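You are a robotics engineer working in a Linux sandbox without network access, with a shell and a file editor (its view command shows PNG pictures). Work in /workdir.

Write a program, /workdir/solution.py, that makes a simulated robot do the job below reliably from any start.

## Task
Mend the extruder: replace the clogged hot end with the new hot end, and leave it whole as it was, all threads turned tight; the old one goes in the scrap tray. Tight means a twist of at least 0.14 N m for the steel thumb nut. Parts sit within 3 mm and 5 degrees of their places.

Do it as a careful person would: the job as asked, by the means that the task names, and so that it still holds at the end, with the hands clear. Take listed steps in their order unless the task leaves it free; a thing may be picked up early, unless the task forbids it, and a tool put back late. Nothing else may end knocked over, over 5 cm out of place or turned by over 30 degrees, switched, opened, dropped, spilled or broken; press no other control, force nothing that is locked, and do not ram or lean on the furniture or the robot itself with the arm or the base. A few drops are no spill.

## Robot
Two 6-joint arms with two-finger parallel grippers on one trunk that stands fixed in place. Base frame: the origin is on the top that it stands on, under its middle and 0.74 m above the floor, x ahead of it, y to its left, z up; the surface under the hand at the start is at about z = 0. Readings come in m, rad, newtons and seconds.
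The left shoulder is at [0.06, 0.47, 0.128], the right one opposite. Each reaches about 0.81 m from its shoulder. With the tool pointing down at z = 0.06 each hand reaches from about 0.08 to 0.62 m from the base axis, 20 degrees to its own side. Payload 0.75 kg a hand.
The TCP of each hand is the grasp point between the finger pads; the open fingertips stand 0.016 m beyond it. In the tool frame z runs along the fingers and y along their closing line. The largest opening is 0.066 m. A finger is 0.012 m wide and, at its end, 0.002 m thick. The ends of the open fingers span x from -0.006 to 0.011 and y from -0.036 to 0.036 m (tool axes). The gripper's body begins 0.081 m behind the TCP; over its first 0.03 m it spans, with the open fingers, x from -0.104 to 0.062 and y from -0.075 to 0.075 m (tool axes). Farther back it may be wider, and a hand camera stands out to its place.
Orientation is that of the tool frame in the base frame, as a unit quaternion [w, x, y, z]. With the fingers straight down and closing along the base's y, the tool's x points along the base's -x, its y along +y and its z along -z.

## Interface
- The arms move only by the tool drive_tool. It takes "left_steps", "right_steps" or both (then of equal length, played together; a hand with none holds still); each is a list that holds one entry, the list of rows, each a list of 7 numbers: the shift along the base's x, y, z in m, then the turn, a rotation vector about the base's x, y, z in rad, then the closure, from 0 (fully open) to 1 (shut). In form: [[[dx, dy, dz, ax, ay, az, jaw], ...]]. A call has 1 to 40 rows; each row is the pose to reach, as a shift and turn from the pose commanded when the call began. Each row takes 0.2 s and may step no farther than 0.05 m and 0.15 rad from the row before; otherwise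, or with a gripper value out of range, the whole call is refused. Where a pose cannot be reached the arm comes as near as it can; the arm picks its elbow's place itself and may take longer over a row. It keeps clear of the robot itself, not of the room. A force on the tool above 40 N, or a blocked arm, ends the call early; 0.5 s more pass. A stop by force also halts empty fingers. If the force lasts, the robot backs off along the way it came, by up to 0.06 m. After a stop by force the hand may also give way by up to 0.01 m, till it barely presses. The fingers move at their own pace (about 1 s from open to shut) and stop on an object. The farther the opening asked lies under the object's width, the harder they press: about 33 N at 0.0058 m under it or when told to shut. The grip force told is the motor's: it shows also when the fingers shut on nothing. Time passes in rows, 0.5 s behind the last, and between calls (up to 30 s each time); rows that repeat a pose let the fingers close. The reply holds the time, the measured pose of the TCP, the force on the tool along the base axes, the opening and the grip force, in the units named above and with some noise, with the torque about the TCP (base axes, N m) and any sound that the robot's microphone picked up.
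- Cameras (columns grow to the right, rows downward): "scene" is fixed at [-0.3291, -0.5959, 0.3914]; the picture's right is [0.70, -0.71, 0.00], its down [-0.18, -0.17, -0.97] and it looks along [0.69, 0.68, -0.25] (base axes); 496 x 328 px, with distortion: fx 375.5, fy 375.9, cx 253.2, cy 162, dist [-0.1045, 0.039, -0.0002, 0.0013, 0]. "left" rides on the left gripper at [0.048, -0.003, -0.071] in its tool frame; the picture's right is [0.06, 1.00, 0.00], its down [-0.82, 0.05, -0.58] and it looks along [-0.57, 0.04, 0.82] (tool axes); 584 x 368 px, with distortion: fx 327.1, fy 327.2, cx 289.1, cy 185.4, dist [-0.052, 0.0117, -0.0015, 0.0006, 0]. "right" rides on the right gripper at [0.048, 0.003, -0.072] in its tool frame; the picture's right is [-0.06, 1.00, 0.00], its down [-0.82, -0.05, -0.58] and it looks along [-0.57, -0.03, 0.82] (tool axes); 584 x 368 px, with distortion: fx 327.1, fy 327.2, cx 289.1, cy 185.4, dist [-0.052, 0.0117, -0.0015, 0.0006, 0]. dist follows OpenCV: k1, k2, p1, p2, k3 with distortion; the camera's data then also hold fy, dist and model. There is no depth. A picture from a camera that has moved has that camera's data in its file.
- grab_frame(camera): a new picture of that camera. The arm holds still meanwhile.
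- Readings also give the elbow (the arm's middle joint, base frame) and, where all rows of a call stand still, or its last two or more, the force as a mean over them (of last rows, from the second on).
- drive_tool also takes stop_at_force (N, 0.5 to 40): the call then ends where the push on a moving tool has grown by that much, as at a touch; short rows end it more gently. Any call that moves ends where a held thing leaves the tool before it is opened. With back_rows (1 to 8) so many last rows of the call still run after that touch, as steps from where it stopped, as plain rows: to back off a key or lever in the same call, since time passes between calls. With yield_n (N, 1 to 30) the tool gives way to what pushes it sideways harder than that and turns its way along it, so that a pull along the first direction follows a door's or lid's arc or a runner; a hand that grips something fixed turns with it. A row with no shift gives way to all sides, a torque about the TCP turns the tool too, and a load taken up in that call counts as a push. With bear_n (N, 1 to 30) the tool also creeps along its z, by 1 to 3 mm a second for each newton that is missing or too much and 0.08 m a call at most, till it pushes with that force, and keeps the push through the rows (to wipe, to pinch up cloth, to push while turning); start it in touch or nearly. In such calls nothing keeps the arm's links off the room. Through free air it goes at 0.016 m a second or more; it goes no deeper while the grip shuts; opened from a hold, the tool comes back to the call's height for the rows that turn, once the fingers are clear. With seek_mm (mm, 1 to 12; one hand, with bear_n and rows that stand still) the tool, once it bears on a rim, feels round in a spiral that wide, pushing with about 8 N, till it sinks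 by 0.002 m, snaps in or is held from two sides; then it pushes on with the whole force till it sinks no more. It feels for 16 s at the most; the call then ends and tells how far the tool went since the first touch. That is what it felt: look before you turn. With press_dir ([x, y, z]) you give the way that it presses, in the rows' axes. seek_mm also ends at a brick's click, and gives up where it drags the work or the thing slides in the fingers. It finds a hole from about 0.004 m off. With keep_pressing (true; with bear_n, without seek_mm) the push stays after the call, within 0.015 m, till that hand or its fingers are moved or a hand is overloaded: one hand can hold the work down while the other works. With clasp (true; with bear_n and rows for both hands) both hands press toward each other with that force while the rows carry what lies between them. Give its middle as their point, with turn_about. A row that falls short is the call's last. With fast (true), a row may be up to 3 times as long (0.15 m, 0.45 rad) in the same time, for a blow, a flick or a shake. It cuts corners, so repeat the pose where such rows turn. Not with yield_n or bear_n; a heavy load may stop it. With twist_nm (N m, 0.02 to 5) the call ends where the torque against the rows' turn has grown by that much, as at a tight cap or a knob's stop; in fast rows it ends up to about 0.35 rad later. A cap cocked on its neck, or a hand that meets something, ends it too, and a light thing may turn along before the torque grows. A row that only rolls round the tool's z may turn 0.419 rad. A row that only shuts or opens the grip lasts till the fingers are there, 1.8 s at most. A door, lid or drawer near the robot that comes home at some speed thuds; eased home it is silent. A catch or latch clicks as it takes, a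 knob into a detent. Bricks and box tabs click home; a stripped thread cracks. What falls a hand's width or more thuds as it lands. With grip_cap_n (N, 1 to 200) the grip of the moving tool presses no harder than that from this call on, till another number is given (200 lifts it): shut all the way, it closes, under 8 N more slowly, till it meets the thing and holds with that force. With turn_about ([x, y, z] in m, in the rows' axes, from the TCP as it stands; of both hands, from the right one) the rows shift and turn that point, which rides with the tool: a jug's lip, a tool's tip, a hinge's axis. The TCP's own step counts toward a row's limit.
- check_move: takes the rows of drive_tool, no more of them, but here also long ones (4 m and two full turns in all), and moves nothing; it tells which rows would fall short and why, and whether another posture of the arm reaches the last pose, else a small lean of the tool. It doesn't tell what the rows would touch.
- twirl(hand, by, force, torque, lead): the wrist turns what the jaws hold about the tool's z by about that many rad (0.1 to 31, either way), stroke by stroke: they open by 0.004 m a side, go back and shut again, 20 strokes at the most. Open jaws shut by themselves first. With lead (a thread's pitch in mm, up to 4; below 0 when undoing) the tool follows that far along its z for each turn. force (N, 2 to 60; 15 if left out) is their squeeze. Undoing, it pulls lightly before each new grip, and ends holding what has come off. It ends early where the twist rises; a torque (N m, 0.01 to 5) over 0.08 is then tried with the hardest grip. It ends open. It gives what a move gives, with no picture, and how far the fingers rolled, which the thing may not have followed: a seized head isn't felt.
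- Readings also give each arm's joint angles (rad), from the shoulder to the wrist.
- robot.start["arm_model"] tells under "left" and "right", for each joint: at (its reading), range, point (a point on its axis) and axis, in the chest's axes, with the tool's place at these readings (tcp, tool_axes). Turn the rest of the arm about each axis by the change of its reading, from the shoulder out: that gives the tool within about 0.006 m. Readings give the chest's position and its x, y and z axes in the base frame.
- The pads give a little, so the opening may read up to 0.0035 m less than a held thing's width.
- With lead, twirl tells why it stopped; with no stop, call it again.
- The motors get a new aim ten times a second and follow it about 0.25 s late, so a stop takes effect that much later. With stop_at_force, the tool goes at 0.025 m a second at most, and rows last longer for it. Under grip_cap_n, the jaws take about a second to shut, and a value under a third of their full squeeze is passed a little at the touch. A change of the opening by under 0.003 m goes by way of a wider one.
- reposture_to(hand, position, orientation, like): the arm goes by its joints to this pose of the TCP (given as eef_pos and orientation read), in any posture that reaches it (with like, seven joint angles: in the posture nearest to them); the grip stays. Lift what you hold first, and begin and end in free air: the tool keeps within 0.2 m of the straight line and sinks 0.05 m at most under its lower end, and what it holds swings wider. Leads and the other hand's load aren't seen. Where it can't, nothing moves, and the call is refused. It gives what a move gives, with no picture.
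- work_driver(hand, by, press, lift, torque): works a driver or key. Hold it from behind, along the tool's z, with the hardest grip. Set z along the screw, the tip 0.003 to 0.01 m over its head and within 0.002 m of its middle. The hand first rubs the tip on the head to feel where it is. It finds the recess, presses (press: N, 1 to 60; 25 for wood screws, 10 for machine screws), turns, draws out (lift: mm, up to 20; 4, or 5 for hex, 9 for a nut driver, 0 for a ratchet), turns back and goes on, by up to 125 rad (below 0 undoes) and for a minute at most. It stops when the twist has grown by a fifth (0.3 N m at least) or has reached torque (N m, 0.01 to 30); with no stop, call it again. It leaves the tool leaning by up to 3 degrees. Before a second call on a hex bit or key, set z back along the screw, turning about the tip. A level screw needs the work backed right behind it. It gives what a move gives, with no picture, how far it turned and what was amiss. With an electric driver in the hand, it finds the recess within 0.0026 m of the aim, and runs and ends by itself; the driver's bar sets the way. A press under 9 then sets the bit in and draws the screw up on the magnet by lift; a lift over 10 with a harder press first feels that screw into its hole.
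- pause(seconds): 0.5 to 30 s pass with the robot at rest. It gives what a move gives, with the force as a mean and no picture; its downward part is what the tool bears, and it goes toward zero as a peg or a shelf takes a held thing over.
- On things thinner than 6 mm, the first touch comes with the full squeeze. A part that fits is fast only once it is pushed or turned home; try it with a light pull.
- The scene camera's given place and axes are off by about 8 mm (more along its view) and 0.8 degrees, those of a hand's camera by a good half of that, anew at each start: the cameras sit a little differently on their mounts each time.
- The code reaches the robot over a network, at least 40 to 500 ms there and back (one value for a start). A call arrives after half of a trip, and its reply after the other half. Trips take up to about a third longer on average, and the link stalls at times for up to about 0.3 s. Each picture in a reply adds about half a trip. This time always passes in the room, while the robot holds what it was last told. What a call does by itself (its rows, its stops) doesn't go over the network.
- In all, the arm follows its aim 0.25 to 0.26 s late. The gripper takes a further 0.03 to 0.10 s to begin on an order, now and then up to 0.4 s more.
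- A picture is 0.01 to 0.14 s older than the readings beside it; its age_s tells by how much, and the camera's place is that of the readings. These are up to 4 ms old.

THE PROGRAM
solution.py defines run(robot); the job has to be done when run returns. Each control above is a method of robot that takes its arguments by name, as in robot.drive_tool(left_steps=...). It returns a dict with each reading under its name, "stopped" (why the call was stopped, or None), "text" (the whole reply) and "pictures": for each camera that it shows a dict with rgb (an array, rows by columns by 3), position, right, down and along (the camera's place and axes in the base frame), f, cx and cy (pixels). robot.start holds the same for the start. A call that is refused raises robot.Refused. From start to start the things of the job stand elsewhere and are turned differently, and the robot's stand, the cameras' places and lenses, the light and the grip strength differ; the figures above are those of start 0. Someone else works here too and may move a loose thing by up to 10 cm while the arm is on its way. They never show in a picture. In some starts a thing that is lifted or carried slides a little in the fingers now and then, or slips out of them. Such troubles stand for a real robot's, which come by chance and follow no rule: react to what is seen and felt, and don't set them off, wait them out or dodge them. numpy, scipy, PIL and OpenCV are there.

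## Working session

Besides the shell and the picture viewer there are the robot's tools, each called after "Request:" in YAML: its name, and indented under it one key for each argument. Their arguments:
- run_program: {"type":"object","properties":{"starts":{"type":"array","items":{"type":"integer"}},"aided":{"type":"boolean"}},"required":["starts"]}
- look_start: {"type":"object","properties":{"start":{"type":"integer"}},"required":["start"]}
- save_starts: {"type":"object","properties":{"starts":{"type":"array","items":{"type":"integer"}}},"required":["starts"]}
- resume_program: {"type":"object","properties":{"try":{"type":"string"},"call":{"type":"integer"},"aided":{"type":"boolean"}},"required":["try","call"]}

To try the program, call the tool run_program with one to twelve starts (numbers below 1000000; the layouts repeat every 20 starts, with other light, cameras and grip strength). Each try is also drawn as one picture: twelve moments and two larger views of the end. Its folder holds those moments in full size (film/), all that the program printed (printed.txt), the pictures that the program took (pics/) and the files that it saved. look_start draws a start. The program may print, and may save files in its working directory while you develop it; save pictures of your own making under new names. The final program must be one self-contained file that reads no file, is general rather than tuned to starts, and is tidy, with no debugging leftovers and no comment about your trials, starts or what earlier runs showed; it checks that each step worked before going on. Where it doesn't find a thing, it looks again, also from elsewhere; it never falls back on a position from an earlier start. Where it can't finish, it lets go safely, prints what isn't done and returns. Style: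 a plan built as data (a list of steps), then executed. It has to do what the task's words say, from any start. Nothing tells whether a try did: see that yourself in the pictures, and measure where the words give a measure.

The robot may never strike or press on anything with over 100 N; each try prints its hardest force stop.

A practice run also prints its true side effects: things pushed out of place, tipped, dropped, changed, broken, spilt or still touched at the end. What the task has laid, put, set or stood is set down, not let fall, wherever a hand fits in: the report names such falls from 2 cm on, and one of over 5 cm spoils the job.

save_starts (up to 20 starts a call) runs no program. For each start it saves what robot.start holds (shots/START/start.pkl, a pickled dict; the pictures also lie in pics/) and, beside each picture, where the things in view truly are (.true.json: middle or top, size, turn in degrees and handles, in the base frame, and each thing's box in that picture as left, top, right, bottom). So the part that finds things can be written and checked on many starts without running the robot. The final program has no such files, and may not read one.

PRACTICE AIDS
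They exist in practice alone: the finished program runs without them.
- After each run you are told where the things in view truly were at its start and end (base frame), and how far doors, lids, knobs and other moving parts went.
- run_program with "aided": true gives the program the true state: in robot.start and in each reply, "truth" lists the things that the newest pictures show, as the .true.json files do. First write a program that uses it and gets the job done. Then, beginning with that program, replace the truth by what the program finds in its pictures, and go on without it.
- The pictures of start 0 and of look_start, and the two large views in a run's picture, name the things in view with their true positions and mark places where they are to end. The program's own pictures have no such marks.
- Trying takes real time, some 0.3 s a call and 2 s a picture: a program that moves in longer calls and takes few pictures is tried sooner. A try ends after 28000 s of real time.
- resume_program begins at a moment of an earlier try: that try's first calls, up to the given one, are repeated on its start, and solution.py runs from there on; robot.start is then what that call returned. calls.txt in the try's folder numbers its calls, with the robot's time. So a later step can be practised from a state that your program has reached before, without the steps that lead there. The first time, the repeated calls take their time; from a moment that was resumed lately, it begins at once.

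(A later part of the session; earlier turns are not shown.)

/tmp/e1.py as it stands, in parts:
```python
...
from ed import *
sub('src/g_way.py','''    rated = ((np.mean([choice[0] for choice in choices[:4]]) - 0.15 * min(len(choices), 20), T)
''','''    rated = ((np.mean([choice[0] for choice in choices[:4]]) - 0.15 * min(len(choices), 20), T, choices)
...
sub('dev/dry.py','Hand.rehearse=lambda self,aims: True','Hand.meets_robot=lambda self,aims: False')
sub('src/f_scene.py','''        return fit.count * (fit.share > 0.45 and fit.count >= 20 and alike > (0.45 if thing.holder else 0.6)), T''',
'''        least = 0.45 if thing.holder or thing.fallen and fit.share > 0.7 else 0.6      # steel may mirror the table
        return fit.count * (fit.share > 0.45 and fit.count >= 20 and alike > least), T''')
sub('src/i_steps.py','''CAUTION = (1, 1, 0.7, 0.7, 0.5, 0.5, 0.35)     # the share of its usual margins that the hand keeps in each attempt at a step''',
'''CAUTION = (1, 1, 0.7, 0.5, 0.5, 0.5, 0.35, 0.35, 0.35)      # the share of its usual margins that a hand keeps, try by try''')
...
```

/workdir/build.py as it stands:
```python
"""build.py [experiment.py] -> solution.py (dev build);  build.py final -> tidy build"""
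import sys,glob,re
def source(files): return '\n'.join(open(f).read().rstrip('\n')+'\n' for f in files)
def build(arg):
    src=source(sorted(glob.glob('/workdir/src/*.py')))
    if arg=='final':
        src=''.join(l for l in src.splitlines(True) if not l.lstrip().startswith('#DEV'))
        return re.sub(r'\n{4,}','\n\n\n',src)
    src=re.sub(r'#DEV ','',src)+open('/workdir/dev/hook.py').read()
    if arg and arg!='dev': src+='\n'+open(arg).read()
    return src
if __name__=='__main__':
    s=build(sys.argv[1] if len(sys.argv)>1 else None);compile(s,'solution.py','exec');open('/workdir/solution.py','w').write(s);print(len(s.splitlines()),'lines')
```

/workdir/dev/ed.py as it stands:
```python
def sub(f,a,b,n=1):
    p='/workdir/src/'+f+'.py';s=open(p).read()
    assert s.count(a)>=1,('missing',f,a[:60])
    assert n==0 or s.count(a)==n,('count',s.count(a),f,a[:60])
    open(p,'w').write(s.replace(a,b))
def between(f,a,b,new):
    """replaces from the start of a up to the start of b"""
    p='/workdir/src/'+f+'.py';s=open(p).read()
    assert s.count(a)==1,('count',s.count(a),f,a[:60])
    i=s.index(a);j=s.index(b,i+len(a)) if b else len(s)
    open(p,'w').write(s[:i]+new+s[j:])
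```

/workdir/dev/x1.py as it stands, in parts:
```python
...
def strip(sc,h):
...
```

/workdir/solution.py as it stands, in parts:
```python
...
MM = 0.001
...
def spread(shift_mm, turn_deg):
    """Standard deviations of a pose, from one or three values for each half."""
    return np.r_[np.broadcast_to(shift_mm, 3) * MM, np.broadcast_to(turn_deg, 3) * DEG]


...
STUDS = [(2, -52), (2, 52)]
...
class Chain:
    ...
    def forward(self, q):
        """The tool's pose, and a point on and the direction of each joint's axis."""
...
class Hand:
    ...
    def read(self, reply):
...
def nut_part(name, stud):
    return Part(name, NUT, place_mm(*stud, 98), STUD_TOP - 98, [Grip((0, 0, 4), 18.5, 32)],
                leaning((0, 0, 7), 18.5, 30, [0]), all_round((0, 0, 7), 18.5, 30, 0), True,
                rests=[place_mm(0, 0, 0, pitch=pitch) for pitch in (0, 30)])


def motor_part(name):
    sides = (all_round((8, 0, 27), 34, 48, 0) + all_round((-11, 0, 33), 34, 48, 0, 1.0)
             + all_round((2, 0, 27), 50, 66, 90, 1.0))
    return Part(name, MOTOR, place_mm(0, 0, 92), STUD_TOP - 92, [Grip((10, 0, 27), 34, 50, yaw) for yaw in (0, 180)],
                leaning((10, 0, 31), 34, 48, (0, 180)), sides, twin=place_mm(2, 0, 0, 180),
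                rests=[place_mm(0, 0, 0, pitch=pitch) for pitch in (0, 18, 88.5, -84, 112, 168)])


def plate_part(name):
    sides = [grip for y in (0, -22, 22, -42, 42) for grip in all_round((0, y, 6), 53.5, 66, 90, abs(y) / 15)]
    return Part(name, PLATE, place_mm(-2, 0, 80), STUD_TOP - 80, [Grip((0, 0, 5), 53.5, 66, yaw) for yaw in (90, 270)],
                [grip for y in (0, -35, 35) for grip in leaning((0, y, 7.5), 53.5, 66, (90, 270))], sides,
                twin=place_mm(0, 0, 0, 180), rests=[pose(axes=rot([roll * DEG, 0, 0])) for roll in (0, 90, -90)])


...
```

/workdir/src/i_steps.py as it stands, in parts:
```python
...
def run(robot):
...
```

```bash
cd /workdir; pkill -f dev/dry.py; sed -i "s#'src/g_way.py'#'g_way'#; s#'src/f_scene.py'#'f_scene'#; s#'src/i_steps.py'#'i_steps'#; /dev\/dry.py/d" /tmp/e1.py; python /tmp/e1.py; sed -i 's/^Hand.rehearse=.*/Hand.meets_robot=lambda self,aims: False/' dev/dry.py; python build.py dev; cat dev/env.py | head -20; export OMP_NUM_THREADS=1; PM=0.4 timeout 280 python dev/dry.py 0 1 036_start72 036_start73 036_start67 036_start75; python - <<'EOF'
import re,collections
import subprocess
subprocess.run('python build.py final',shell=True)
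s=open('solution.py').read()
print([ (i+1,len(l)) for i,l in enumerate(s.splitlines()) if len(l)>125])
names=re.findall(r'^\s*(?:def|class) (\w+)',s,re.M)+re.findall(r'^([A-Z_]+) *=',s,re.M)
for grp in re.findall(r'^([A-Z_, ]+) =',s,re.M): names+= [n.strip() for n in grp.split(',')]
print('unused',[n for n in set(names) if len(re.findall(r'\b'+n+r'\b',s))<2])
EOF
python -m pyflakes solution.py 2>&1 | head
```

```text
2274 lines
import sys;sys.path.insert(0,'/workdir');sys.path.insert(0,'/workdir/dev')
from build import build
exec(compile(build('dev'),'sol','exec'))
from tp import tape
exec(open('/workdir/dev/viz.py').read())
def note(*a): print(*a)
class Fake:
    class Refused(Exception): pass
    def __init__(s,start): s.start=start

def views(run):
    T=tape(run);f=open(f'/workdir/runs/{run}/views.pkl','rb');D={}
    while True:
        try: n,side,P,tool,op=pickle.load(f)
        except Exception: break
        D[n]=(side,P,tool,op)
    def get(n):
        side,P,tool,op=D[n];v=View(T[n][2]['pictures'][side]);v.pose=P;v.tool=tool;v.opening=op;v.n=n;return v
    return get,sorted(D)
def scene_of(run):
036_start72 0 ok 44s 0  
036_start73 0 ok 47s 0  
036_start67 0 ok 75s 0  
036_start75 0 ok 38s 0  
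2207 lines
[(693, 131), (964, 143), (1014, 129), (1180, 128), (1716, 131)]
unused []
python3.13: No module named pyflakes
```

```bash
cd /workdir; sed -n 95,400p solution.py
```

```text
    return np.r_[np.broadcast_to(shift_mm, 3) * MM, np.broadcast_to(turn_deg, 3) * DEG]


# ---------------------------------------------------------------- shapes (given in mm)

(TABLE, WOOD, BURNT, ORANGE, POCKET, BLACK, STEEL, WHITE, PALE, BORE, HEATER, BLUE, BRASS, RED, SOOT, FINGER,
 ANY, HIDDEN) = range(18)


class Solid:
    """A convex body, lofted through rings of points."""

    def __init__(self, rings, side, ends=None):
        rings = np.asarray(rings, float) * MM
        k, n, _ = rings.shape
        self.rings, self.corners = rings, rings.reshape(-1, 3)
        index = np.arange(k * n).reshape(k, n)
        after = np.roll(index, -1, 1)
        quads = np.stack([index[:-1], after[:-1], after[1:], index[1:]], -1).reshape(-1, 4)
        q = self.corners[quads]
        caps = [np.cross(r - r.mean(0), np.roll(r, -1, 0) - r.mean(0)).sum(0) for r in rings[[0, -1]]]
        normals = np.vstack([np.cross(q[:, 2] - q[:, 0], q[:, 3] - q[:, 1]), caps])
        centres = np.vstack([q.mean(1), rings[[0, -1]].mean(1)])
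        normals *= np.sign(((centres - self.corners.mean(0)) * normals).sum(1))[:, None]
        self.normals = normals / np.linalg.norm(normals, axis=1)[:, None]
        self.offsets = (self.normals * centres).sum(1)
        ends = side if ends is None else ends
        self.material = np.r_[np.resize(side, (k - 1) * n), ends, ends]
        face = index[:-1]
        stack = np.vstack([np.full(n, (k - 1) * n), face, np.full(n, (k - 1) * n + 1)])
        self.edges = np.c_[np.r_[index.ravel(), face.ravel()], np.r_[after.ravel(), index[1:].ravel()]]
        self.edge_faces = np.c_[np.r_[stack[:-1].ravel(), face.ravel()],
                                np.r_[stack[1:].ravel(), np.roll(face, 1, 1).ravel()]]

    def entry(self, eye, rays):
        """For each ray, how far along it the body begins (inf if it misses) and the material there."""
        gap = self.offsets - self.normals @ eye
        rate = rays @ self.normals.T
        with np.errstate(divide="ignore", invalid="ignore"):
            t = gap / rate
        enter = np.where(rate < 0, t, -np.inf)
        near = enter.max(1)
        far = np.where(rate >= 0, t, np.inf).min(1)
        return np.where((near < far) & (far > 0), near, np.inf), self.material[enter.argmax(1)]

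    def gap(self, points):
        """A lower bound of each point's distance from the body."""
        return (points @ self.normals.T - self.offsets).max(1)

    def skin(self, spacing):
        """Points all over the surface."""
        middles = np.broadcast_to(self.rings.mean(1, keepdims=True), self.rings.shape)
        rings, points = [middles[0], *self.rings, middles[-1]], []
        for low, high in zip(rings, rings[1:]):
            for ring in np.linspace(low, high, 2 + int(np.linalg.norm(high - low, axis=1).max() / spacing)):
                after = np.roll(ring, -1, 0)
                points += list(np.linspace(ring, after, 2 + int(np.linalg.norm(after - ring, axis=1).max() / spacing)))
        return np.vstack(points)


def cloud(solids, spacing):
    """Points on the surfaces of the solids, about so far apart; of close neighbours the outermost is kept."""
    points = np.vstack([solid.skin(spacing) for solid in solids])
    points = points[np.argsort(-np.linalg.norm(points - points.mean(0), axis=1))]
    return points[np.unique(np.rint(points / spacing), axis=0, return_index=True)[1]]


def board(x, y, z, side, ends=None, corner=0.0, steps=4):
    """A box over three ranges; its upright edges may be rounded."""
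    points = []
    for i, (sx, sy) in enumerate([(1, 1), (0, 1), (0, 0), (1, 0)]):
        centre = np.array([x[sx] - (2 * sx - 1) * corner, y[sy] - (2 * sy - 1) * corner])
        for a in np.linspace(i, i + 1, steps if corner else 1) * np.pi / 2:
            points.append(centre + corner * np.array([np.cos(a), np.sin(a)]))
    return Solid([[[*p, h] for p in points] for h in z], side, ends)


def turned(profile, side, ends=None, at=(0, 0), sides=24):
    """A turned body about an upright axis, from (radius, height) pairs."""
    a = np.arange(sides) * 2 * np.pi / sides
    grow = 1 + (np.pi / sides) ** 2 / 3
    return Solid([np.c_[at[0] + grow * r * np.cos(a), at[1] + grow * r * np.sin(a), np.full(sides, h)]
                  for r, h in profile], side, ends)


def hole(radius, height, at=(0, 0), material=ANY):
    """The mouth of a hole, as a patch on the face that it pierces."""
    return turned([(radius, height - 0.02), (radius, height + 0.02)], material, at=at, sides=20)


def chamfered(x, half, z, cut, material):
    """A bar along x with its four long edges cut."""
    ring = [(-half, z[0] + cut), (cut - half, z[0]), (half - cut, z[0]), (half, z[0] + cut),
            (half, z[1] - cut), (half - cut, z[1]), (cut - half, z[1]), (-half, z[1] - cut)]
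    return Solid([[[end, *p] for p in ring] for end in x], material)


def bench(x, foot, inner, outer):
    """A plywood bench, 80 mm high, of a foot, two walls and a top."""
    return ([board(x, (-foot, foot), (0, 4), BURNT, WOOD, 2, 2), board(x, (-outer, outer), (70, 80), BURNT, WOOD, 2, 2)]
            + [board(x, y, (4, 70), [WOOD, BURNT], WOOD) for y in ((-outer, -inner), (inner, outer))])


def hot_end(top, body, collar, heater, nozzle, bore):
    """Its origin is under the collar; z points to the stub."""
    return [turned([(6.7, -25.9), (8.9, -23.6), (8.9, 0)], body), turned([(13.4, 0), (13.4, 4.9)], collar),
            turned([(5.9, 4.9), (5.9, 18), (5, 19)], body, top), turned([(2, -36.2), (2, -25.9)], ANY, sides=12),
            turned([(5.2, -50.2), (7.7, -47.8), (7.7, -37.2), (6.7, -36.2)], heater),
            turned([(0.7, -59.5), (3.8, -56.2), (3.8, -50.2)], nozzle, sides=16),
            hole(1.5, 19, material=bore)]


def fingers(opening, material=HIDDEN, margin=0.0):
    """The two fingers in the tool frame."""
    h, m, solids = opening / 2 / MM, margin, []
    for s in (-1, 1):
        rings = [[(front + m, s * (h + inner - m), z), (back - m, s * (h + inner - m), z),
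                  (back - m, s * (h + outer + m), z), (front + m, s * (h + outer + m), z)]
                 for front, back, inner, outer, z in ((19.5, -21.4, 5.5, 26.3, -40), (8.4, -1.5, -0.07, 1.57, 15.4 + m))]
        solids += [Solid(rings, material),
                   board((-40, 23), sorted((s * (h + 8), s * (h + 60))), (-70, -36), HIDDEN)]
    return solids


def leaflet(ends):
    """The wedge that the leaning leaflet takes up; its foot lies along y."""
    side = [(0, 0), (193, 0), (193, 270), (138, 270)]
    return [Solid([[(x, y, z) for x, z in side] for y in ends], HIDDEN)]


STUDS = [(2, -52), (2, 52)]
SOCKET = (-10, 0)
STUD_TOP = 107.5
STAND = (bench((-38, 34), 88, 62, 72) + [hole(9.6, 80, SOCKET)]
         + [turned([(2, 80), (2, STUD_TOP - 1.3), (0.9, STUD_TOP)], ANY, at=at, sides=10) for at in STUDS])
RACK = bench((-22, 22), 61, 35, 45) + [hole(9.6, 80, (0, y)) for y in (-20, 20)]
TRAY = ([board((-72, 72), (-52, 52), (0, 4), RED, corner=10)]
        + [board((-65, 65), y, (4, 35), RED) for y in ((-55, -50), (50, 55))]
        + [board(x, (-45, 45), (4, 35), RED) for x in ((-75, -70), (70, 75))]
        + [turned([(8, 4), (8, 35)], RED, at=(x, y), sides=8) for x in (-65, 65) for y in (-45, 45)])
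PLATE = [board((-27, 27), (-64, 64), (0, 12), ORANGE, corner=3), hole(7, 12, (-8, 0)), hole(15, 0, (-8, 0), POCKET),
         *(hole(2.6, z, (4, y)) for _, y in STUDS for z in (0, 12))]
KNOB = (-10, 0, 49.5)
MOTOR = [board((-24, 26), (-64, 64), (0, 6), BLACK, corner=3), board((-20, 0), (-17, 17), (6, 42), BLACK),
         *(chamfered(x, 17.5, (7, 41.7), 3, m) for x, m in (((0, 6), STEEL), ((6, 21), BLACK), ((21, 27), STEEL))),
         turned([(3.9, 42), (3.9, KNOB[2] - 1), (2.9, KNOB[2])], BLUE, at=KNOB[:2], sides=16),
         board((-27.5, -20), (-16, 16), (17.5, 34), HIDDEN)]
NUT = [turned([(9.35, 0), (9.85, 0.8), (9.85, 12)], ANY, STEEL), hole(2.7, 12)]
NEW_HOT_END = hot_end(WHITE, WHITE, STEEL, HEATER, BRASS, BORE)
SHADED_HOT_END = hot_end(PALE, ANY, ANY, HEATER, BRASS, BORE)
OLD_HOT_END = hot_end(SOOT, SOOT, SOOT, SOOT, SOOT, SOOT)
LEAFLET_WIDTH = 420
WALL = [board((0, 40), (-600, 600), (0, 600), HIDDEN)]
TRUNK = [turned([(52, 0), (52, 55), (34, 118)], HIDDEN, sides=12),
         Solid([np.array([[-25, -22, 0], [25, -22, 0], [25, 22, 0], [-25, 22, 0]]) + [x, 0, z]
                for x, z in ((0, 100), (-190, 500))], HIDDEN)]
TABLE_TOP = [board((-900, 900), (-900, 900), (-20, 0), TABLE)]
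ARM_FOOT = [turned([(115, 0), (115, 30)], HIDDEN, sides=12), turned([(75, 30), (75, 170)], HIDDEN, sides=12),
            board((-240, 0), (-85, 85), (0, 100), HIDDEN)]

# Colours are ranges of (brightness, red - green, blue - green), as logarithms and less the table's own.
TABLE_TINT = (4.9, -0.15, -0.18)
COLOURS = {TABLE: ((-0.8, -0.06, -0.06), (0.3, 0.05, 0.05)),
           WOOD: ((-1.0, 0.22, -0.35), (0.4, 0.42, -0.08)),
           BURNT: ((-2.5, 0.15, -0.13), (-1.1, 0.5, 0.2)),
           ORANGE: ((-1.0, 0.6, -1.2), (0.2, 1.0, -0.38)),
           POCKET: ((-1.3, 0.6, -1.2), (0.2, 1.1, -0.38)),
           BLACK: ((-2.2, 0.08, 0.05), (-0.62, 0.25, 0.25)),
           STEEL: ((-0.6, 0.08, 0.03), (0.7, 0.25, 0.2)),
           WHITE: ((-0.1, 0.12, 0.05), (0.8, 0.26, 0.18)),
           PALE: ((-1.4, 0.07, -0.03), (0.8, 0.26, 0.2)),
           HEATER: ((-1.1, 0.51, -1.2), (0.2, 0.9, -0.38)),
           BLUE: ((-1.0, -0.7, 0.45), (0.1, -0.1, 1.0)),
           BRASS: ((-1.2, 0.25, -1.3), (0.3, 0.6, -0.4)),
           RED: ((-1.8, 0.62, -0.2), (0.1, 1.4, 0.15)),
           SOOT: ((-2.5, 0.1, -0.3), (-0.5, 0.7, 0.2)),
           FINGER: ((-2.5, 0.05, -0.05), (-0.6, 0.25, 0.2))}


# ---------------------------------------------------------------- seeing

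COLOUR_SOFTNESS = np.array([0.2, 0.05, 0.06], np.float32)
BORDER = 14


def camera_pose(picture):
    return pose(picture["position"], square([picture["right"], picture["down"], picture["along"]]))


def blobs(mask, smallest, most=15):
    """The columns and rows of each patch in the mask, the largest first."""
    _, labels, stats, _ = cv2.connectedComponentsWithStats(mask.astype(np.uint8))
    order = [i for i in np.argsort(-stats[:, 4]) if i > 0 and stats[i, 4] >= smallest]
    return [np.argwhere(labels == i)[:, ::-1] for i in order[:most]]


class View:
    """A picture without distortion, and how well each pixel suits each material."""

    def __init__(self, picture):
        rgb = np.asarray(picture["rgb"])[:, :, :3]
        self.pose = camera_pose(picture)
        self.f = float(picture["f"])
        self.centre = np.array([picture["cx"], picture["cy"]], float) + BORDER
        self.size = np.array(rgb.shape[1::-1]) + 2 * BORDER
        lens = np.array([[self.f, 0, picture["cx"]], [0, picture.get("fy", self.f), picture["cy"]], [0, 0, 1]])
        ideal = np.array([[self.f, 0, self.centre[0]], [0, self.f, self.centre[1]], [0, 0, 1]])
        mx, my = cv2.initUndistortRectifyMap(lens, np.array(picture.get("dist", np.zeros(5)), float), None, ideal,
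                                             tuple(int(n) for n in self.size), cv2.CV_32FC1)
        self.valid = (mx > 1) & (my > 1) & (mx < rgb.shape[1] - 2) & (my < rgb.shape[0] - 2)
        self.rgb = cv2.remap(rgb.astype(np.float32), mx, my, cv2.INTER_CUBIC, borderMode=cv2.BORDER_REPLICATE)
        logs = np.log(np.maximum(cv2.GaussianBlur(self.rgb, (0, 0), 0.8), 0) + 8)
        tint = np.dstack([logs.mean(2), logs[..., 0] - logs[..., 1], logs[..., 2] - logs[..., 1]])
        green = (tint[..., 1] < -0.06) & (tint[..., 2] < -0.04) & (tint[..., 0] > 4) & self.valid
        self.tint = tint - (np.median(tint[green], 0) if green.sum() > 500 else np.float32(TABLE_TINT))
        self.suits = np.ones((HIDDEN + 1,) + self.valid.shape, np.float32)
        for material, (low, high) in COLOURS.items():
            excess = np.maximum(np.maximum(np.float32(low) - self.tint, self.tint - np.float32(high)), 0)
            self.suits[material] = np.exp(-0.5 * ((excess / COLOUR_SOFTNESS) ** 2).sum(2))
        pit = cv2.morphologyEx(tint[..., 0], cv2.MORPH_BLACKHAT, cv2.getStructuringElement(cv2.MORPH_ELLIPSE, (21, 21)))
        self.suits[BORE] = np.clip(pit / 0.15 - 0.5, 0, 1)

    def project(self, points):
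        p = carry(inverse(self.pose), points)
        return self.f * p[..., :2] / np.maximum(p[..., 2:], 0.004) + self.centre

    def rays(self, pixels):
        flat = (np.asarray(pixels, float) - self.centre) / self.f
        return np.concatenate([flat, np.ones_like(flat[..., :1])], -1) @ self.pose[:3, :3].T

    def on_level(self, pixels, height):
        rays, eye = self.rays(pixels), self.pose[:3, 3]
        return eye + rays * (height - eye[2]) / np.minimum(rays[..., 2:], -0.02)

    def lookup(self, pixels):
        """Whole-number columns and rows of pixels, and whether they lie in the picture."""
        x, y = np.moveaxis(np.clip(np.rint(pixels), 0, self.size - 1).astype(int), -1, 0)
        return x, y, self.valid[y, x]

    def shows(self, points, material):
        """How well the picture suits the material at these points, and whether they lie in it."""
        x, y, seen = self.lookup(self.project(points))
        suits = cv2.erode(self.suits[material], np.ones((3, 3), np.uint8))
        return suits[y, x], seen & (carry(inverse(self.pose), points)[..., 2] > 0.02)

    def in_sight(self, points, bodies):
        """Which of the points lie in the picture, and not behind the bodies."""
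        pixels, depth = self.project(points), carry(inverse(self.pose), points)[:, 2]
        return self.lookup(pixels)[2] & (depth > 0.02) & (self.cast(pixels, bodies)[0] > depth - 3 * MM)

    def cast(self, pixels, bodies):
        """Depth and material of what the bodies, (solids, pose) pairs, show at these pixels."""
        depth, material = np.full(len(pixels), np.inf), np.full(len(pixels), ANY)
        rays = self.rays(pixels)
        for solids, T in bodies:
            eye, local = carry(inverse(T), self.pose[:3, 3]), rays @ T[:3, :3]
            for solid in solids:
                corners = carry(T, solid.corners)
                near = np.arange(len(pixels))
                if carry(inverse(self.pose), corners)[:, 2].min() > 0.004:
                    box = self.project(corners)
                    near = near[((pixels >= box.min(0)) & (pixels <= box.max(0))).all(1)]
                d, m = solid.entry(eye, local[near])
                first = d < depth[near]
                depth[near[first]], material[near[first]] = d[first], m[first]
        return depth, material


class Outline:
    """Points along the visible edges of some bodies, with the material expected on each side."""

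    def __init__(self, view, bodies, others=(), spacing=3.0):
        points, along, source = [], [], []
        for b, (solids, T) in enumerate(bodies):
            eye = carry(inverse(T), view.pose[:3, 3])
            for s, solid in enumerate(solids):
                front = (solid.normals @ eye > solid.offsets)[solid.edge_faces]
                kinds = solid.material[solid.edge_faces]
                shown = np.flatnonzero((front[:, 0] != front[:, 1]) | front.all(1) & (kinds[:, 0] != kinds[:, 1]))
                ends = carry(T, solid.corners[solid.edges[shown]])
                drawn = view.project(ends)
                length = np.minimum(np.linalg.norm(drawn[:, 1] - drawn[:, 0], axis=1), 900)
                reach = np.cumsum(length)
                marks = np.arange(spacing / 2, length.sum(), spacing)
                edge = np.minimum(np.searchsorted(reach, marks), len(reach) - 1)
                part = 1 - (reach[edge] - marks) / length[edge]
                points.append(ends[edge, 0] + part[:, None] * (ends[edge, 1] - ends[edge, 0]))
                along.append(ends[edge, 1] - ends[edge, 0])
                source.append(np.c_[np.full(len(edge), b), np.full(len(edge), s), shown[edge], part])
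        points, along, source = np.vstack(points), np.vstack(along), np.vstack(source)
        depth = carry(inverse(view.pose), points)[:, 2]
        pixels = view.project(points)
        keep = (depth > 0.015) & view.lookup(pixels)[2]
        points, along, source, depth, pixels = (a[keep] for a in (points, along, source, depth, pixels))
        step = view.project(points + along * 0.01) - pixels
        normals = np.c_[step[:, 1], -step[:, 0]] / np.maximum(np.linalg.norm(step, axis=1), 1e-9)[:, None]
        probes = (pixels + np.array([-0.3, 0.3, -2.2, 2.2])[:, None, None] * normals).reshape(-1, 2)
        hit, kind = (a.reshape(4, -1) for a in view.cast(probes, list(bodies) + list(others)))
        keep = ((hit[:2].min(0) > depth - 1.5 * MM) & (np.abs(hit[:2] - depth).min(0) < 4 * MM)
                & (kind[0] != kind[1]) & (kind[:2] == kind[2:]).all(0) & (kind != HIDDEN).all(0))
        self.points, self.normals, self.sides, self.source = points[keep], normals[keep], kind[2:, keep], source[keep]

    def thinned(self, count):
        thin, every = copy(self), max(1, len(self.points) // count)
        thin.points, thin.normals, thin.sides = self.points[::every], self.normals[::every], self.sides[:, ::every]
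        return thin
```

```bash
cd /workdir; sed -n 400,705p solution.py; for n in 964 1014 1180 1716; do sed -n ${n}p solution.py; done
```

```text
        return thin

    def agreement(self, view, pixels, offset=2.0):
        """How well the colours on both sides of the points suit, for pixels of shape (..., points, 2)."""
        x, y, seen = zip(*(view.lookup(pixels + sign * offset * self.normals) for sign in (-1, 1)))
        score = 1.0
        for here, there in ((0, 1), (1, 0)):
            own = view.suits[self.sides[here], y[here], x[here]]
            unlike = 1 - 0.75 * view.suits[self.sides[there], y[here], x[here]]
            score = score * np.where(self.sides[here] == ANY, unlike, own) * seen[here]
        return score

    def match(self, view, reach):
        """For each point, the likeliest edge in the picture within reach along its normal, and a weight."""
        pixels = view.project(self.points)
        steps = np.arange(-reach - 2, reach + 2.01, 0.5)
        line = pixels + steps[:, None, None] * self.normals
        tangent = self.normals[:, ::-1] * [-1, 1]
        colour = 0
        for slide in (-1.0, 0.0, 1.0):
            at = (line + slide * tangent).astype(np.float32)
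            colour = colour + cv2.remap(view.rgb, at[..., 0], at[..., 1], cv2.INTER_LINEAR) / 3
        slope = np.linalg.norm(colour[4:] - colour[:-4], axis=2)
        steps, line = steps[2:-2], line[2:-2]
        peak = np.zeros(slope.shape, bool)
        peak[1:-1] = (slope[1:-1] >= slope[:-2]) & (slope[1:-1] > slope[2:])
        strength = np.clip((slope - 6) / (slope + 20), 0, 1)
        score = peak * strength * (0.02 + self.agreement(view, line))
        best = np.clip((score * np.exp(-0.5 * (steps[:, None] / reach) ** 2)).argmax(0), 1, len(steps) - 2)
        column = np.arange(len(pixels))
        before, top, behind = (slope[best + i, column] for i in (-1, 0, 1))
        fine = np.clip(0.25 * (before - behind) / np.minimum(before - 2 * top + behind, -1e-6), -0.5, 0.5)
        found = pixels + (steps[best] + fine)[:, None] * self.normals
        return found, np.clip(score[best, column] * 2, 0, 1)


class Fit:
    """The motion that brings bodies onto their edges in the pictures, and how well they then match."""

    def __init__(self, twist, centre, covariance, share=0.0, count=0):
        self.twist, self.centre, self.covariance = twist, centre, covariance
        self.motion, self.share, self.count = nudge(twist, centre), share, count


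def slide_into_place(view, outline, centre, deviation):
    """Coarse search: breeds twists, within the deviation, till the colours beside the edges suit best."""
    outline = outline.thinned(160)
    arms = outline.points - centre

    def drawn(twists):
        return view.project(outline.points + twists[:, None, :3] + np.cross(twists[:, None, 3:], arms))

    gain = np.linalg.norm(drawn(np.eye(6) * 1e-4) - drawn(np.zeros((1, 6))), axis=2).mean(1) / 1e-4
    random = np.random.default_rng(0)
    kept = np.zeros((1, 6))
    twists = random.normal(size=(1500, 6)) * deviation * 1.2
    for offset in np.geomspace(np.clip((gain * deviation).max() / 2, 3, 9), 2.5, 5):
        twists = np.vstack([kept, twists])
        pixels = drawn(twists)
        score = (outline.agreement(view, pixels, offset) + outline.agreement(view, pixels, 2.5)).mean(1)
        kept = twists[np.argsort(-score * np.exp(-0.01 * ((twists / deviation) ** 2).sum(1)))[:20]]
        twists = np.repeat(kept, 20, 0) + random.normal(size=(400, 6)) * np.minimum(0.5 * offset / gain, 0.4 * deviation)
    return kept[0]


def fit_edges(views, bodies, centre, deviation, coarse=True, reaches=(8, 5, 3, 2, 2)):
    """Moves the bodies as one, by about the given deviation at most, till their edges match the views.

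    views holds (view, bodies that hide them) pairs.
    """
    twist = np.zeros(6)

    def outlines():
        motion = nudge(twist, centre)
        placed = [(solids, motion @ T) for solids, T in bodies]
        drawn = [(view, Outline(view, placed, others)) for view, others in views]
        return [(view, outline) for view, outline in drawn if len(outline.points) >= 8]

    drawn = outlines()
    if coarse and drawn:
        twist = slide_into_place(*drawn[0], centre, deviation)
        drawn = outlines()
    for reach in reaches:
        if not drawn:
            return Fit(np.zeros(6), centre, np.diag(deviation ** 2))
        start = nudge(twist, centre)
        matches = [outline.match(view, reach) for view, outline in drawn]
        for scale in (reach / 2, reach / 3, max(reach / 5, 0.5)):
            motion = nudge(twist, centre) @ inverse(start)
            rows, errors, weights = [], [], []
            for (view, outline), (found, weight) in zip(drawn, matches):
                points = carry(motion, outline.points)
                local = carry(inverse(view.pose), points)
                n = outline.normals
                pull = np.c_[n, -(n * local[:, :2]).sum(1) / local[:, 2]] * view.f / local[:, 2:] @ view.pose[:3, :3].T
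                rows.append(np.c_[pull, np.cross(points - centre - twist[:3], pull)])
                errors.append(((found - view.project(points)) * n).sum(1))
                weights.append(weight)
            rows, errors, weights = np.vstack(rows), np.hstack(errors), np.hstack(weights)
            trust = weights / (1 + (errors / scale) ** 2) ** 2 / (2.5 * scale) ** 2
            information = (rows.T * trust) @ rows + np.diag(deviation ** -2.0)
            twist = twist + np.linalg.solve(information, (rows.T * trust) @ errors - twist / deviation ** 2)
        drawn = outlines()
    good = (np.abs(errors) < 1.0) & (weights > 0.2)
    return Fit(twist, centre, np.linalg.inv(information), float(good.mean()), int(good.sum()))


# ---------------------------------------------------------------- the arms

JOINTS = [0, 1, 3, 4, 5, 6]
PLAY = np.array([3.0, 12.5, 6.5, 2.5, 3.5, 2.5]) * 1e-3    # how far a joint trails its command, in rad
FINE = [1, 3, 4, 5]
FRICTION = np.array([24.0, 24.0, 11.0])                    # force readings beyond these, in N, mean a contact
FULL_OPENING = 66 * MM
DOWN = np.diag([-1.0, 1.0, -1.0])


class Trouble(Exception):
    """A step didn't work."""


def screws(axes, points, centre):
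    """How the centre shifts and turns, in columns, with a turn about each of these lines."""
    return np.vstack([np.cross(axes, centre - points).T, axes.T])


class Chain:
    """The kinematics of an arm, in the base frame. The last joint counts as turning about the tool's z."""

    def __init__(self, model, chest):
        self.tool = chest @ pose(model["tcp"], square(model["tool_axes"]))
        self.points = carry(chest, np.array(model["point"])[JOINTS])
        axes = np.array([chest[:3, :3] @ unit(model["axis"][j]) for j in JOINTS])
        self.signs = np.r_[np.ones(5), np.sign(axes[5] @ self.tool[:3, 2])]
        self.axes, self.start = axes * self.signs[:, None], np.array(model["at"])[JOINTS] * self.signs
        self.limits = np.sort(np.array(model["range"])[JOINTS] * self.signs[:, None])

    def forward(self, q):
        """The tool's pose, and a point on and the direction of each joint's axis."""
        R, t, points, axes = np.eye(3), np.zeros(3), np.empty((6, 3)), np.empty((6, 3))
        for i in range(6):
            points[i], axes[i] = R @ self.points[i] + t, R @ self.axes[i]
            R = R @ rot(self.axes[i] * (q[i] - self.start[i]))
            t = points[i] - R @ self.points[i]
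        return pose(t, R) @ self.tool, points, axes

    def solve(self, T, q):
        """The joint angles next to q that give this pose, or None."""
        for _ in range(30):
            now, points, axes = self.forward(q)
            error = between(now, T)
            if np.abs(error).max() < 1e-5:
                return q
            J = screws(axes, points, now[:3, 3])
            step = np.linalg.solve(J.T @ J + 1e-6 * np.eye(6), J.T @ error)
            q = q + step / max(1.0, np.abs(step).max() / 0.5)
        return None

    def posture(self, T):
        """The joint angles for this pose with the elbow up and the wrist bent down, or None."""
        wrist = carry(T, [0, 0, -norm(self.tool[:3, 3] - self.points[4])])
        swing = wrap(heading(wrist - self.points[1]) - heading(self.points[4] - self.points[1]))
        q = np.array([self.start[0] + swing * self.axes[0, 2], 0.0, 1.4, 0.0, 1.4, 0.0])
        now, _, axes = self.forward(q)
        q[5] = between(now, T)[3:] @ axes[5]
        q = self.solve(T, q)
        if q is not None and wrap(q[4]) < 0:
            q = np.r_[q[:3], q[3] + np.pi, -q[4], q[5] + np.pi]
        return None if q is None else wrap(q)

    def ease(self, q):
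        """Positive where the joints are clear of their stops, the elbow is bent and the wrist is not straight."""
        return min(np.minimum(q - self.limits[:, 0], self.limits[:, 1] - q).min() - 0.04, q[2] - 0.35, q[4] - 0.3)


class Calibration:
    """How each arm, its camera and its fingers differ from the readings, and where the base is beside the stand.

    The stand's frame is the frame of the whole job: x across it, y along it, z up from the table.
    A sighting compares a camera's pose, as a picture shows it, with camera(centre), which gives
    that pose as the state has it and how it shifts and turns about the centre with each part of the state.
    """

    def __init__(self):
        arm = np.r_[np.array([1.5, 1.5, 1.5, 3, 3, 3]) * DEG, spread(4.5, 0.45), np.full(3, MM)]
        self.prior = np.diag(np.r_[arm, arm, 3.0, 3.0, 3.0] ** -2)
        self.state, self.covariance, self.sightings = np.zeros(len(self.prior)), np.linalg.inv(self.prior), []

    def base(self):
        x, y, yaw = self.state[-3:]
        return pose([x, y, 0], rot(yaw * UP))

    def doubt(self, camera, centre):
        rates = camera(centre)[1]
        return np.sqrt(np.diag(rates @ self.covariance @ rates.T))

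    def learn(self, camera, shown, fit, floor):
        self.sightings.append((camera, shown, fit.centre, np.linalg.inv(fit.covariance + np.diag(floor ** 2))))
        for _ in range(12):
            information, pull = self.prior.copy(), -self.prior @ self.state
            for camera, shown, centre, weight in self.sightings:
                expected, rates = camera(centre)
                motion = shown @ inverse(expected)
                error = np.r_[carry(motion, centre) - centre, rotvec(motion[:3, :3])]
                trust = rates.T @ weight / np.sqrt(1 + error @ weight @ error / 8)
                information, pull = information + trust @ rates, pull + trust @ error
            self.covariance = np.linalg.inv(information)
            self.state = self.state + self.covariance @ pull
            if pull @ self.covariance @ pull < 0.05:
                break


class Hand:
    """An arm with its gripper and camera. Joint angles are as read; poses are true ones, in the stand's frame."""

    def __init__(self, robot, side, calibration):
        start = robot.start
        self.robot, self.side, self.calibration = robot, side, calibration
        own = np.arange(15) + 15 * (side == "right")
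        self.of_joints, self.of_mount, self.of_fingers = own[:6], own[6:12], own[12:]    # its share of the calibration
        self.outward = 1 if side == "left" else -1
        self.chain = Chain(start["arm_model"][side], pose(start["chest position"], square(start["chest axes"])))
        self.given_mount = inverse(self.chain.tool) @ camera_pose(start["pictures"][side])
        self.q, self.closure, self.load, self.parked = self.chain.start, 0.0, None, False
        self.blank = View(start["pictures"][side])
        self.read(start)
        self.aim, self.sag, self.commanded = self.q, np.zeros(6), self.chain.tool.copy()
        if norm(rotvec(self.commanded[:3, :3] @ DOWN)) < 3 * DEG:
            self.commanded[:3, :3] = DOWN

    def finger_offset(self):
        return self.calibration.state[self.of_fingers]

    def axes(self, q):
        """The tool's pose, and a point on and the direction of each joint's axis."""
        base = self.calibration.base()
        tool, points, axes = self.chain.forward(q + self.calibration.state[self.of_joints])
        return base @ tool @ pose(self.finger_offset()), carry(base, points), axes @ base[:3, :3].T

    def tool(self, q=None):
        return self.axes(self.q if q is None else q)[0]

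    def skeleton(self, q):
        """Where the shoulder, the elbow and the wrist are."""
        return self.axes(q)[1][[1, 2, 4]]

    def mount(self):
        return moved(self.given_mount, self.calibration.state[self.of_mount])

    def camera_on_tool(self, tool, centre):
        """The camera, in the sense of Calibration, on a tool of known pose."""
        eye, rates = tool @ self.mount(), np.zeros((6, len(self.calibration.state)))
        rates[:3, self.of_mount[:3]] = tool[:3, :3]
        rates[:, self.of_mount[3:]] = screws(tool[:3, :3].T, eye[:3, 3], centre)
        return eye, rates

    def camera_on_arm(self, q, centre):
        """The camera, in the sense of Calibration, at these joint angles."""
        tool, points, axes = self.axes(q)
        eye, rates = self.camera_on_tool(tool, centre)
        rates[:3, self.of_fingers] = tool[:3, :3]
        rates[:, self.of_joints] = screws(axes, points, centre)
        rates[:, -3:] = np.c_[np.eye(6, 2), screws(UP[None], self.calibration.base()[:3, 3], centre)]
        return eye, rates

    def joints(self, T, near=None, least=0.0):
        """The readings at which the tool has the pose T, or None where that is not within easy reach."""
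        offsets = self.calibration.state[self.of_joints]
        T = inverse(self.calibration.base()) @ T @ pose(-self.finger_offset())
        q = self.chain.posture(T) if near is None else self.chain.solve(T, near + offsets)
        return q - offsets if q is not None and self.chain.ease(q - offsets) > least else None

    def line(self, T, start=None, step=8 * MM):
        """Joint angles along the straight way to the pose T, or None."""
        path = [self.q if start is None else start]
        origin, least = self.tool(path[0]), min(self.chain.ease(path[0]), 0.0) - 0.03
        way = between(origin, T)
        for part in np.linspace(0, 1, 2 + int(max(norm(way[:3]) / step, norm(way[3:]) / 0.12)))[1:]:
            path.append(self.joints(moved(origin, way * part), path[-1], least))
            if path[-1] is None:
                return None
        return path[1:]

    def read(self, reply):
        w, x, y, z = reply[self.side + "_orientation"]
        T = pose(reply[self.side + "_eef_pos"], Rotation.from_quat([x, y, z, w]).as_matrix())
        rough = np.array(reply[self.side + "_joint angles"])[JOINTS] * self.chain.signs
        q = self.chain.solve(T, rough)
        self.q, self.opening = rough if q is None else q, reply[self.side + "_gripper_width"]
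        self.force = np.array(reply[self.side + "_force"])
        return reply

    def rows(self, aims):
        return {self.side + "_steps": [[[*map(float, between(self.commanded, self.chain.forward(aim + self.sag)[0])), self.closure]
                                        for aim in aims]]}

    def meets_robot(self, aims):
        """Whether the arm, which keeps clear of the robot by itself, would stop short of the last of these angles."""
        text = self.robot.check_move(**self.rows(aims))["text"]
        return " %d (" % len(aims) in text and "robot's body" in text

    def send(self, aims, closure=None, **options):
        """Commands these joint angles, one set to a row; tells whether all were run or an option stopped them."""
        self.closure, self.parked = self.closure if closure is None else closure, False
        for first in range(0, len(aims), 40):
            reply = self.read(self.robot.drive_tool(**self.rows(aims[first:first + 40]), **options))
    return [Grip(point, width, opening, yaw, tilt, cost=abs(tilt) / 15 + abs(point[1]) / 20) for yaw in yaws for tilt in (0, -18, 18, -35, 35)]
            nut_part("right nut", STUDS[0]), nut_part("left nut", STUDS[1]), motor_part("motor unit"), plate_part("clamp plate"),
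        if not thing.holder and fit.count >= 20 and 0.3 < fit.share < 0.75 and along @ fit.covariance[:3, :3] @ along > MM ** 2:
    for swings, doubts in (((0, -7, 7), [spread([2, 1, 2], [2, 4, 2])]), ((0, -12, 12, -26, 26, -40, 40, -54, 54), [slid, swung])):
```

```bash
cd /workdir; cat > /tmp/e2.py <<'EOF'
import sys
sys.path.insert(0,'dev')
from ed import *
sub('e_arm','''        return {self.side + "_steps": [[[*map(float, between(self.commanded, self.chain.forward(aim + self.sag)[0])), self.closure]
                                        for aim in aims]]}''','''        ways = (between(self.commanded, self.chain.forward(aim + self.sag)[0]) for aim in aims)
        return {self.side + "_steps": [[[*map(float, way), self.closure] for way in ways]]}''')
sub('f_scene','''cost=abs(tilt) / 15 + abs(point[1]) / 20) for yaw in yaws for tilt in (0, -18, 18, -35, 35)]''','''cost=abs(tilt) / 15 + abs(point[1]) / 20)
            for yaw in yaws for tilt in (0, -18, 18, -35, 35)]''')
sub('f_scene','''            nut_part("right nut", STUDS[0]), nut_part("left nut", STUDS[1]), motor_part("motor unit"), plate_part("clamp plate"),
''','''            nut_part("right nut", STUDS[0]), nut_part("left nut", STUDS[1]),
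            motor_part("motor unit"), plate_part("clamp plate"),
''')
sub('f_scene','''        if not thing.holder and fit.count >= 20 and 0.3 < fit.share < 0.75 and along @ fit.covariance[:3, :3] @ along > MM ** 2:
''','''        vague = along @ fit.covariance[:3, :3] @ along > MM ** 2
        if vague and not thing.holder and fit.count >= 20 and 0.3 < fit.share < 0.75:
''')
sub('h_looking','''    for swings, doubts in (((0, -7, 7), [spread([2, 1, 2], [2, 4, 2])]), ((0, -12, 12, -26, 26, -40, 40, -54, 54), [slid, swung])):
''','''    for swings, doubts in (((0, -7, 7), [spread([2, 1, 2], [2, 4, 2])]),
                           ((0, -12, 12, -26, 26, -40, 40, -54, 54), [slid, swung])):
''')
sub('i_steps','''            print("Trying to " + title + ": " + trouble + ".")''','''            print("Trouble in the step '" + title + "': " + trouble + ".")''')
EOF
python /tmp/e2.py; python build.py final; rm -rf /tmp/src_043; cp -r src /tmp/src_043
python - <<'EOF'
# static check of the final build: every global name that a function loads is defined
import dis,builtins,types
s=open('/workdir/solution.py').read();G={};exec(compile(s,'solution.py','exec'),G)
def walk(c):
    for i in dis.get_instructions(c):
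        if i.opname in('LOAD_GLOBAL',) and i.argval not in G and not hasattr(builtins,i.argval): print('undefined',i.argval,c.co_name)
    for k in c.co_consts:
        if isinstance(k,types.CodeType): walk(k)
walk(compile(s,'solution.py','exec'))
import re
print([(i+1,len(l)) for i,l in enumerate(s.splitlines()) if len(l)>125], 'DEV' in s, re.findall(r'open\(|truth|pickle|view\.n\b|robot\.n\b',s))
EOF
grep -n "#DEV" src/*.py | grep -v "#DEV note"
```

```text
2211 lines
[] False ['open(', 'open(']
src/i_steps.py:444:        #DEV report(action, trouble, arguments[0].robot.n)
src/i_steps.py:474:    #DEV robot = Tape(robot)
```

Request:
run_program:
  starts: [92,93,94,95,96,97,98,99,100,101,102,103]

```text
start 92: the program ran to its end; ended at 1817 s after 683 calls; force stops 0; side effects: none; picture: runs/043_start92/film.png
truly, at the start (base frame, m): new hot end middle [0.135, 0.001, 0.011], turned 160.0 degrees; clamp plate middle [0.248, 0.06, 0.086], turned -90.0 degrees; motor unit middle [0.25, 0.06, 0.117], turned -90.0 degrees; steel thumb nut middle [0.252, 0.112, 0.104], turned -90.0 degrees; steel thumb nut middle [0.252, 0.008, 0.104], turned -90.0 degrees; clogged hot end middle [0.24, 0.06, 0.06], turned -90.0 degrees; scrap tray middle [0.213, 0.258, 0.018], turned -104.0 degrees; yellow filament spool middle [0.55, -0.44, 0.03], turned -65.0 degrees
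truly, at the end (base frame, m): new hot end middle [0.24, 0.06, 0.06], turned 99.0 degrees; clamp plate middle [0.248, 0.059, 0.086], turned -90.0 degrees; motor unit middle [0.25, 0.061, 0.117], turned -90.0 degrees; steel thumb nut middle [0.252, 0.112, 0.104], turned -179.0 degrees; steel thumb nut middle [0.252, 0.008, 0.104], turned -75.0 degrees; clogged hot end middle [0.21, 0.23, 0.015], turned -13.0 degrees; scrap top [0.214, 0.255, 0.004], turned -104.0 degrees; scrap tray middle [0.214, 0.255, 0.018], turned -104.0 degrees; yellow filament spool middle [0.55, -0.44, 0.03], turned -65.0 degrees
The extruder is mended.

start 93: the program did not end by itself; ended at 166 s after 66 calls; force stops 0; side effects: none; picture: runs/043_start93/film.png
truly, at the start (base frame, m): new hot end middle [0.195, -0.082, 0.011], turned -41.0 degrees; clamp plate middle [0.298, -0.09, 0.086], turned -90.0 degrees; motor unit middle [0.3, -0.09, 0.117], turned -90.0 degrees; steel thumb nut middle [0.302, -0.038, 0.104], turned -90.0 degrees; steel thumb nut middle [0.302, -0.142, 0.104], turned -90.0 degrees; scrap top [0.298, 0.129, 0.004], turned -108.0 degrees; extruder leaflet middle [0.476, -0.193, 0.133], turned -84.0 degrees; scrap tray middle [0.298, 0.129, 0.018], turned -108.0 degrees
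truly, at the end (base frame, m): new hot end middle [0.195, -0.082, 0.011], turned -41.0 degrees; clamp plate middle [0.298, -0.09, 0.086], turned -90.0 degrees; motor unit middle [0.3, -0.09, 0.117], turned -90.0 degrees; steel thumb nut middle [0.302, -0.038, 0.104], turned -90.0 degrees; steel thumb nut middle [0.302, -0.142, 0.104], turned -90.0 degrees; scrap top [0.298, 0.129, 0.004], turned -108.0 degrees; extruder leaflet middle [0.476, -0.193, 0.133], turned -84.0 degrees; scrap tray middle [0.298, 0.129, 0.018], turned -108.0 degrees

start 94: the program ran to its end; ended at 1829 s after 749 calls; force stops 0; side effects: none; picture: runs/043_start94/film.png
truly, at the start (base frame, m): new hot end middle [0.268, -0.172, 0.011], turned -40.0 degrees; clamp plate middle [0.148, -0.09, 0.086], turned -90.0 degrees; motor unit middle [0.15, -0.09, 0.117], turned -90.0 degrees; steel thumb nut middle [0.152, -0.038, 0.104], turned -90.0 degrees; steel thumb nut middle [0.152, -0.142, 0.104], turned -90.0 degrees; clogged hot end middle [0.14, -0.09, 0.06], turned -90.0 degrees; scrap top [0.126, 0.202, 0.004], turned -87.0 degrees; extruder leaflet middle [0.442, 0.014, 0.133], turned -81.0 degrees; yellow filament spool middle [0.45, -0.59, 0.03], turned -65.0 degrees; scrap tray middle [0.126, 0.202, 0.018], turned -87.0 degrees
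truly, at the end (base frame, m): new hot end middle [0.14, -0.09, 0.06], turned 110.0 degrees; clamp plate middle [0.148, -0.09, 0.086], turned -90.0 degrees; motor unit middle [0.15, -0.09, 0.117], turned -90.0 degrees; steel thumb nut middle [0.152, -0.038, 0.104], turned 49.0 degrees; steel thumb nut middle [0.152, -0.142, 0.104], turned 175.0 degrees; clogged hot end middle [0.126, 0.206, 0.015], turned 161.0 degrees; scrap top [0.126, 0.202, 0.004], turned -87.0 degrees; scrap tray middle [0.126, 0.202, 0.018], turned -87.0 degrees; yellow filament spool middle [0.45, -0.59, 0.03], turned -65.0 degrees
Trouble in the step 'lay the clogged hot end in the scrap tray': there is no room to put the clogged hot end.
Trouble in the step 'lay the clogged hot end in the scrap tray': there is no room to put the clogged hot end.
The extruder is mended.

start 95: the simulator could not run this start; take another

start 96: the simulator could not run this start; take another

start 97: the simulator could not run this start; take another

start 98: the program ran to its end; ended at 1628 s after 722 calls; force stops 0; side effects: none; picture: runs/043_start98/film.png
truly, at the start (base frame, m): new hot end middle [0.215, -0.166, 0.011], turned -28.0 degrees; clamp plate middle [0.248, 0.06, 0.086], turned -90.0 degrees; motor unit middle [0.25, 0.06, 0.117], turned -90.0 degrees; steel thumb nut middle [0.252, 0.112, 0.104], turned -90.0 degrees; steel thumb nut middle [0.252, 0.008, 0.104], turned -90.0 degrees; clogged hot end middle [0.24, 0.06, 0.06], turned -90.0 degrees; scrap top [0.307, 0.351, 0.004], turned -71.0 degrees; scrap tray middle [0.307, 0.351, 0.018], turned -71.0 degrees; extruder leaflet middle [0.55, 0.03, 0.133], turned -92.0 degrees
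truly, at the end (base frame, m): new hot end middle [0.24, 0.06, 0.06], turned 126.0 degrees; clamp plate middle [0.249, 0.059, 0.086], turned -90.0 degrees; motor unit middle [0.25, 0.06, 0.117], turned -90.0 degrees; steel thumb nut middle [0.252, 0.112, 0.104], turned 164.0 degrees; steel thumb nut middle [0.252, 0.008, 0.104], turned 78.0 degrees; clogged hot end middle [0.316, 0.323, 0.015], turned 6.0 degrees; scrap top [0.309, 0.35, 0.004], turned -71.0 degrees; scrap tray middle [0.309, 0.35, 0.018], turned -71.0 degrees; yellow filament spool middle [0.55, -0.44, 0.03], turned -65.0 degrees
The extruder is mended.

start 99: the program ran to its end; ended at 1640 s after 687 calls; force stops 0; side effects: none; picture: runs/043_start99/film.png
truly, at the start (base frame, m): new hot end middle [0.4, -0.137, 0.011], turned 103.0 degrees; clamp plate middle [0.298, -0.09, 0.086], turned -90.0 degrees; motor unit middle [0.3, -0.09, 0.117], turned -90.0 degrees; steel thumb nut middle [0.302, -0.038, 0.104], turned -90.0 degrees; steel thumb nut middle [0.302, -0.142, 0.104], turned -90.0 degrees; clogged hot end middle [0.29, -0.09, 0.06], turned -90.0 degrees; scrap top [0.412, 0.184, 0.004], turned -100.0 degrees; scrap tray middle [0.412, 0.184, 0.018], turned -100.0 degrees; extruder leaflet middle [0.59, -0.133, 0.133], turned -92.0 degrees
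truly, at the end (base frame, m): new hot end middle [0.29, -0.09, 0.06], turned 91.0 degrees; clamp plate middle [0.298, -0.089, 0.086], turned -90.0 degrees; motor unit middle [0.299, -0.09, 0.117], turned -90.0 degrees; steel thumb nut middle [0.302, -0.038, 0.104], turned -121.0 degrees; steel thumb nut middle [0.302, -0.142, 0.104], turned 162.0 degrees; clogged hot end middle [0.409, 0.159, 0.015], turned -7.0 degrees; scrap top [0.412, 0.183, 0.004], turned -100.0 degrees; scrap tray middle [0.412, 0.183, 0.018], turned -100.0 degrees
The extruder is mended.

start 100: the simulator could not run this start; take another

start 101: the program ran to its end; ended at 1794 s after 762 calls; force stops 0; side effects: none; picture: runs/043_start101/film.png
truly, at the start (base frame, m): new hot end middle [0.295, -0.062, 0.011], turned 35.0 degrees; clamp plate middle [0.198, 0.01, 0.086], turned -90.0 degrees; motor unit middle [0.2, 0.01, 0.117], turned -90.0 degrees; steel thumb nut middle [0.202, 0.062, 0.104], turned -90.0 degrees; steel thumb nut middle [0.202, -0.042, 0.104], turned -90.0 degrees; clogged hot end middle [0.19, 0.01, 0.06], turned -90.0 degrees; extruder leaflet middle [0.49, -0.042, 0.133], turned -98.0 degrees; scrap tray middle [0.221, 0.286, 0.018], turned -116.0 degrees
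truly, at the end (base frame, m): new hot end middle [0.19, 0.01, 0.06], turned 126.0 degrees; clamp plate middle [0.198, 0.01, 0.086], turned -90.0 degrees; motor unit middle [0.201, 0.01, 0.117], turned -90.0 degrees; steel thumb nut middle [0.202, 0.062, 0.104], turned 60.0 degrees; steel thumb nut middle [0.202, -0.042, 0.104], turned 144.0 degrees; clogged hot end middle [0.21, 0.261, 0.015], turned -18.0 degrees; scrap top [0.221, 0.284, 0.004], turned -116.0 degrees; scrap tray middle [0.221, 0.284, 0.018], turned -116.0 degrees; yellow filament spool middle [0.5, -0.49, 0.03], turned -65.0 degrees
Trouble in the step 'take off the clamp plate': there is no room to put the clamp plate.
Trouble in the step 'take off the clamp plate': there is no room to put the clamp plate.
The extruder is mended.

start 102: the program ran to its end; ended at 2033 s after 799 calls; force stops 0; side effects: none; picture: runs/043_start102/film.png
truly, at the start (base frame, m): new hot end middle [0.145, -0.151, 0.011], turned -96.0 degrees; clamp plate middle [0.148, -0.04, 0.086], turned -90.0 degrees; motor unit middle [0.15, -0.04, 0.117], turned -90.0 degrees; steel thumb nut middle [0.152, 0.012, 0.104], turned -90.0 degrees; steel thumb nut middle [0.152, -0.092, 0.104], turned -90.0 degrees; clogged hot end middle [0.14, -0.04, 0.06], turned -90.0 degrees; scrap top [0.157, 0.249, 0.004], turned -90.0 degrees; extruder leaflet middle [0.433, -0.097, 0.133], turned -86.0 degrees; scrap tray middle [0.157, 0.249, 0.018], turned -90.0 degrees
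truly, at the end (base frame, m): new hot end middle [0.14, -0.04, 0.06], turned -69.0 degrees; clamp plate middle [0.148, -0.04, 0.086], turned -90.0 degrees; motor unit middle [0.151, -0.04, 0.117], turned -90.0 degrees; steel thumb nut middle [0.152, 0.012, 0.104], turned 137.0 degrees; steel thumb nut middle [0.152, -0.092, 0.104], turned 76.0 degrees; clogged hot end middle [0.176, 0.248, 0.015], turned -68.0 degrees; scrap top [0.157, 0.249, 0.004], turned -90.0 degrees; scrap tray middle [0.157, 0.249, 0.018], turned -90.0 degrees; yellow filament spool middle [0.45, -0.54, 0.03], turned -65.0 degrees; extruder leaflet middle [0.433, -0.097, 0.133], turned -86.0 degrees
The extruder is mended.

start 103: the simulator could not run this start; take another
```

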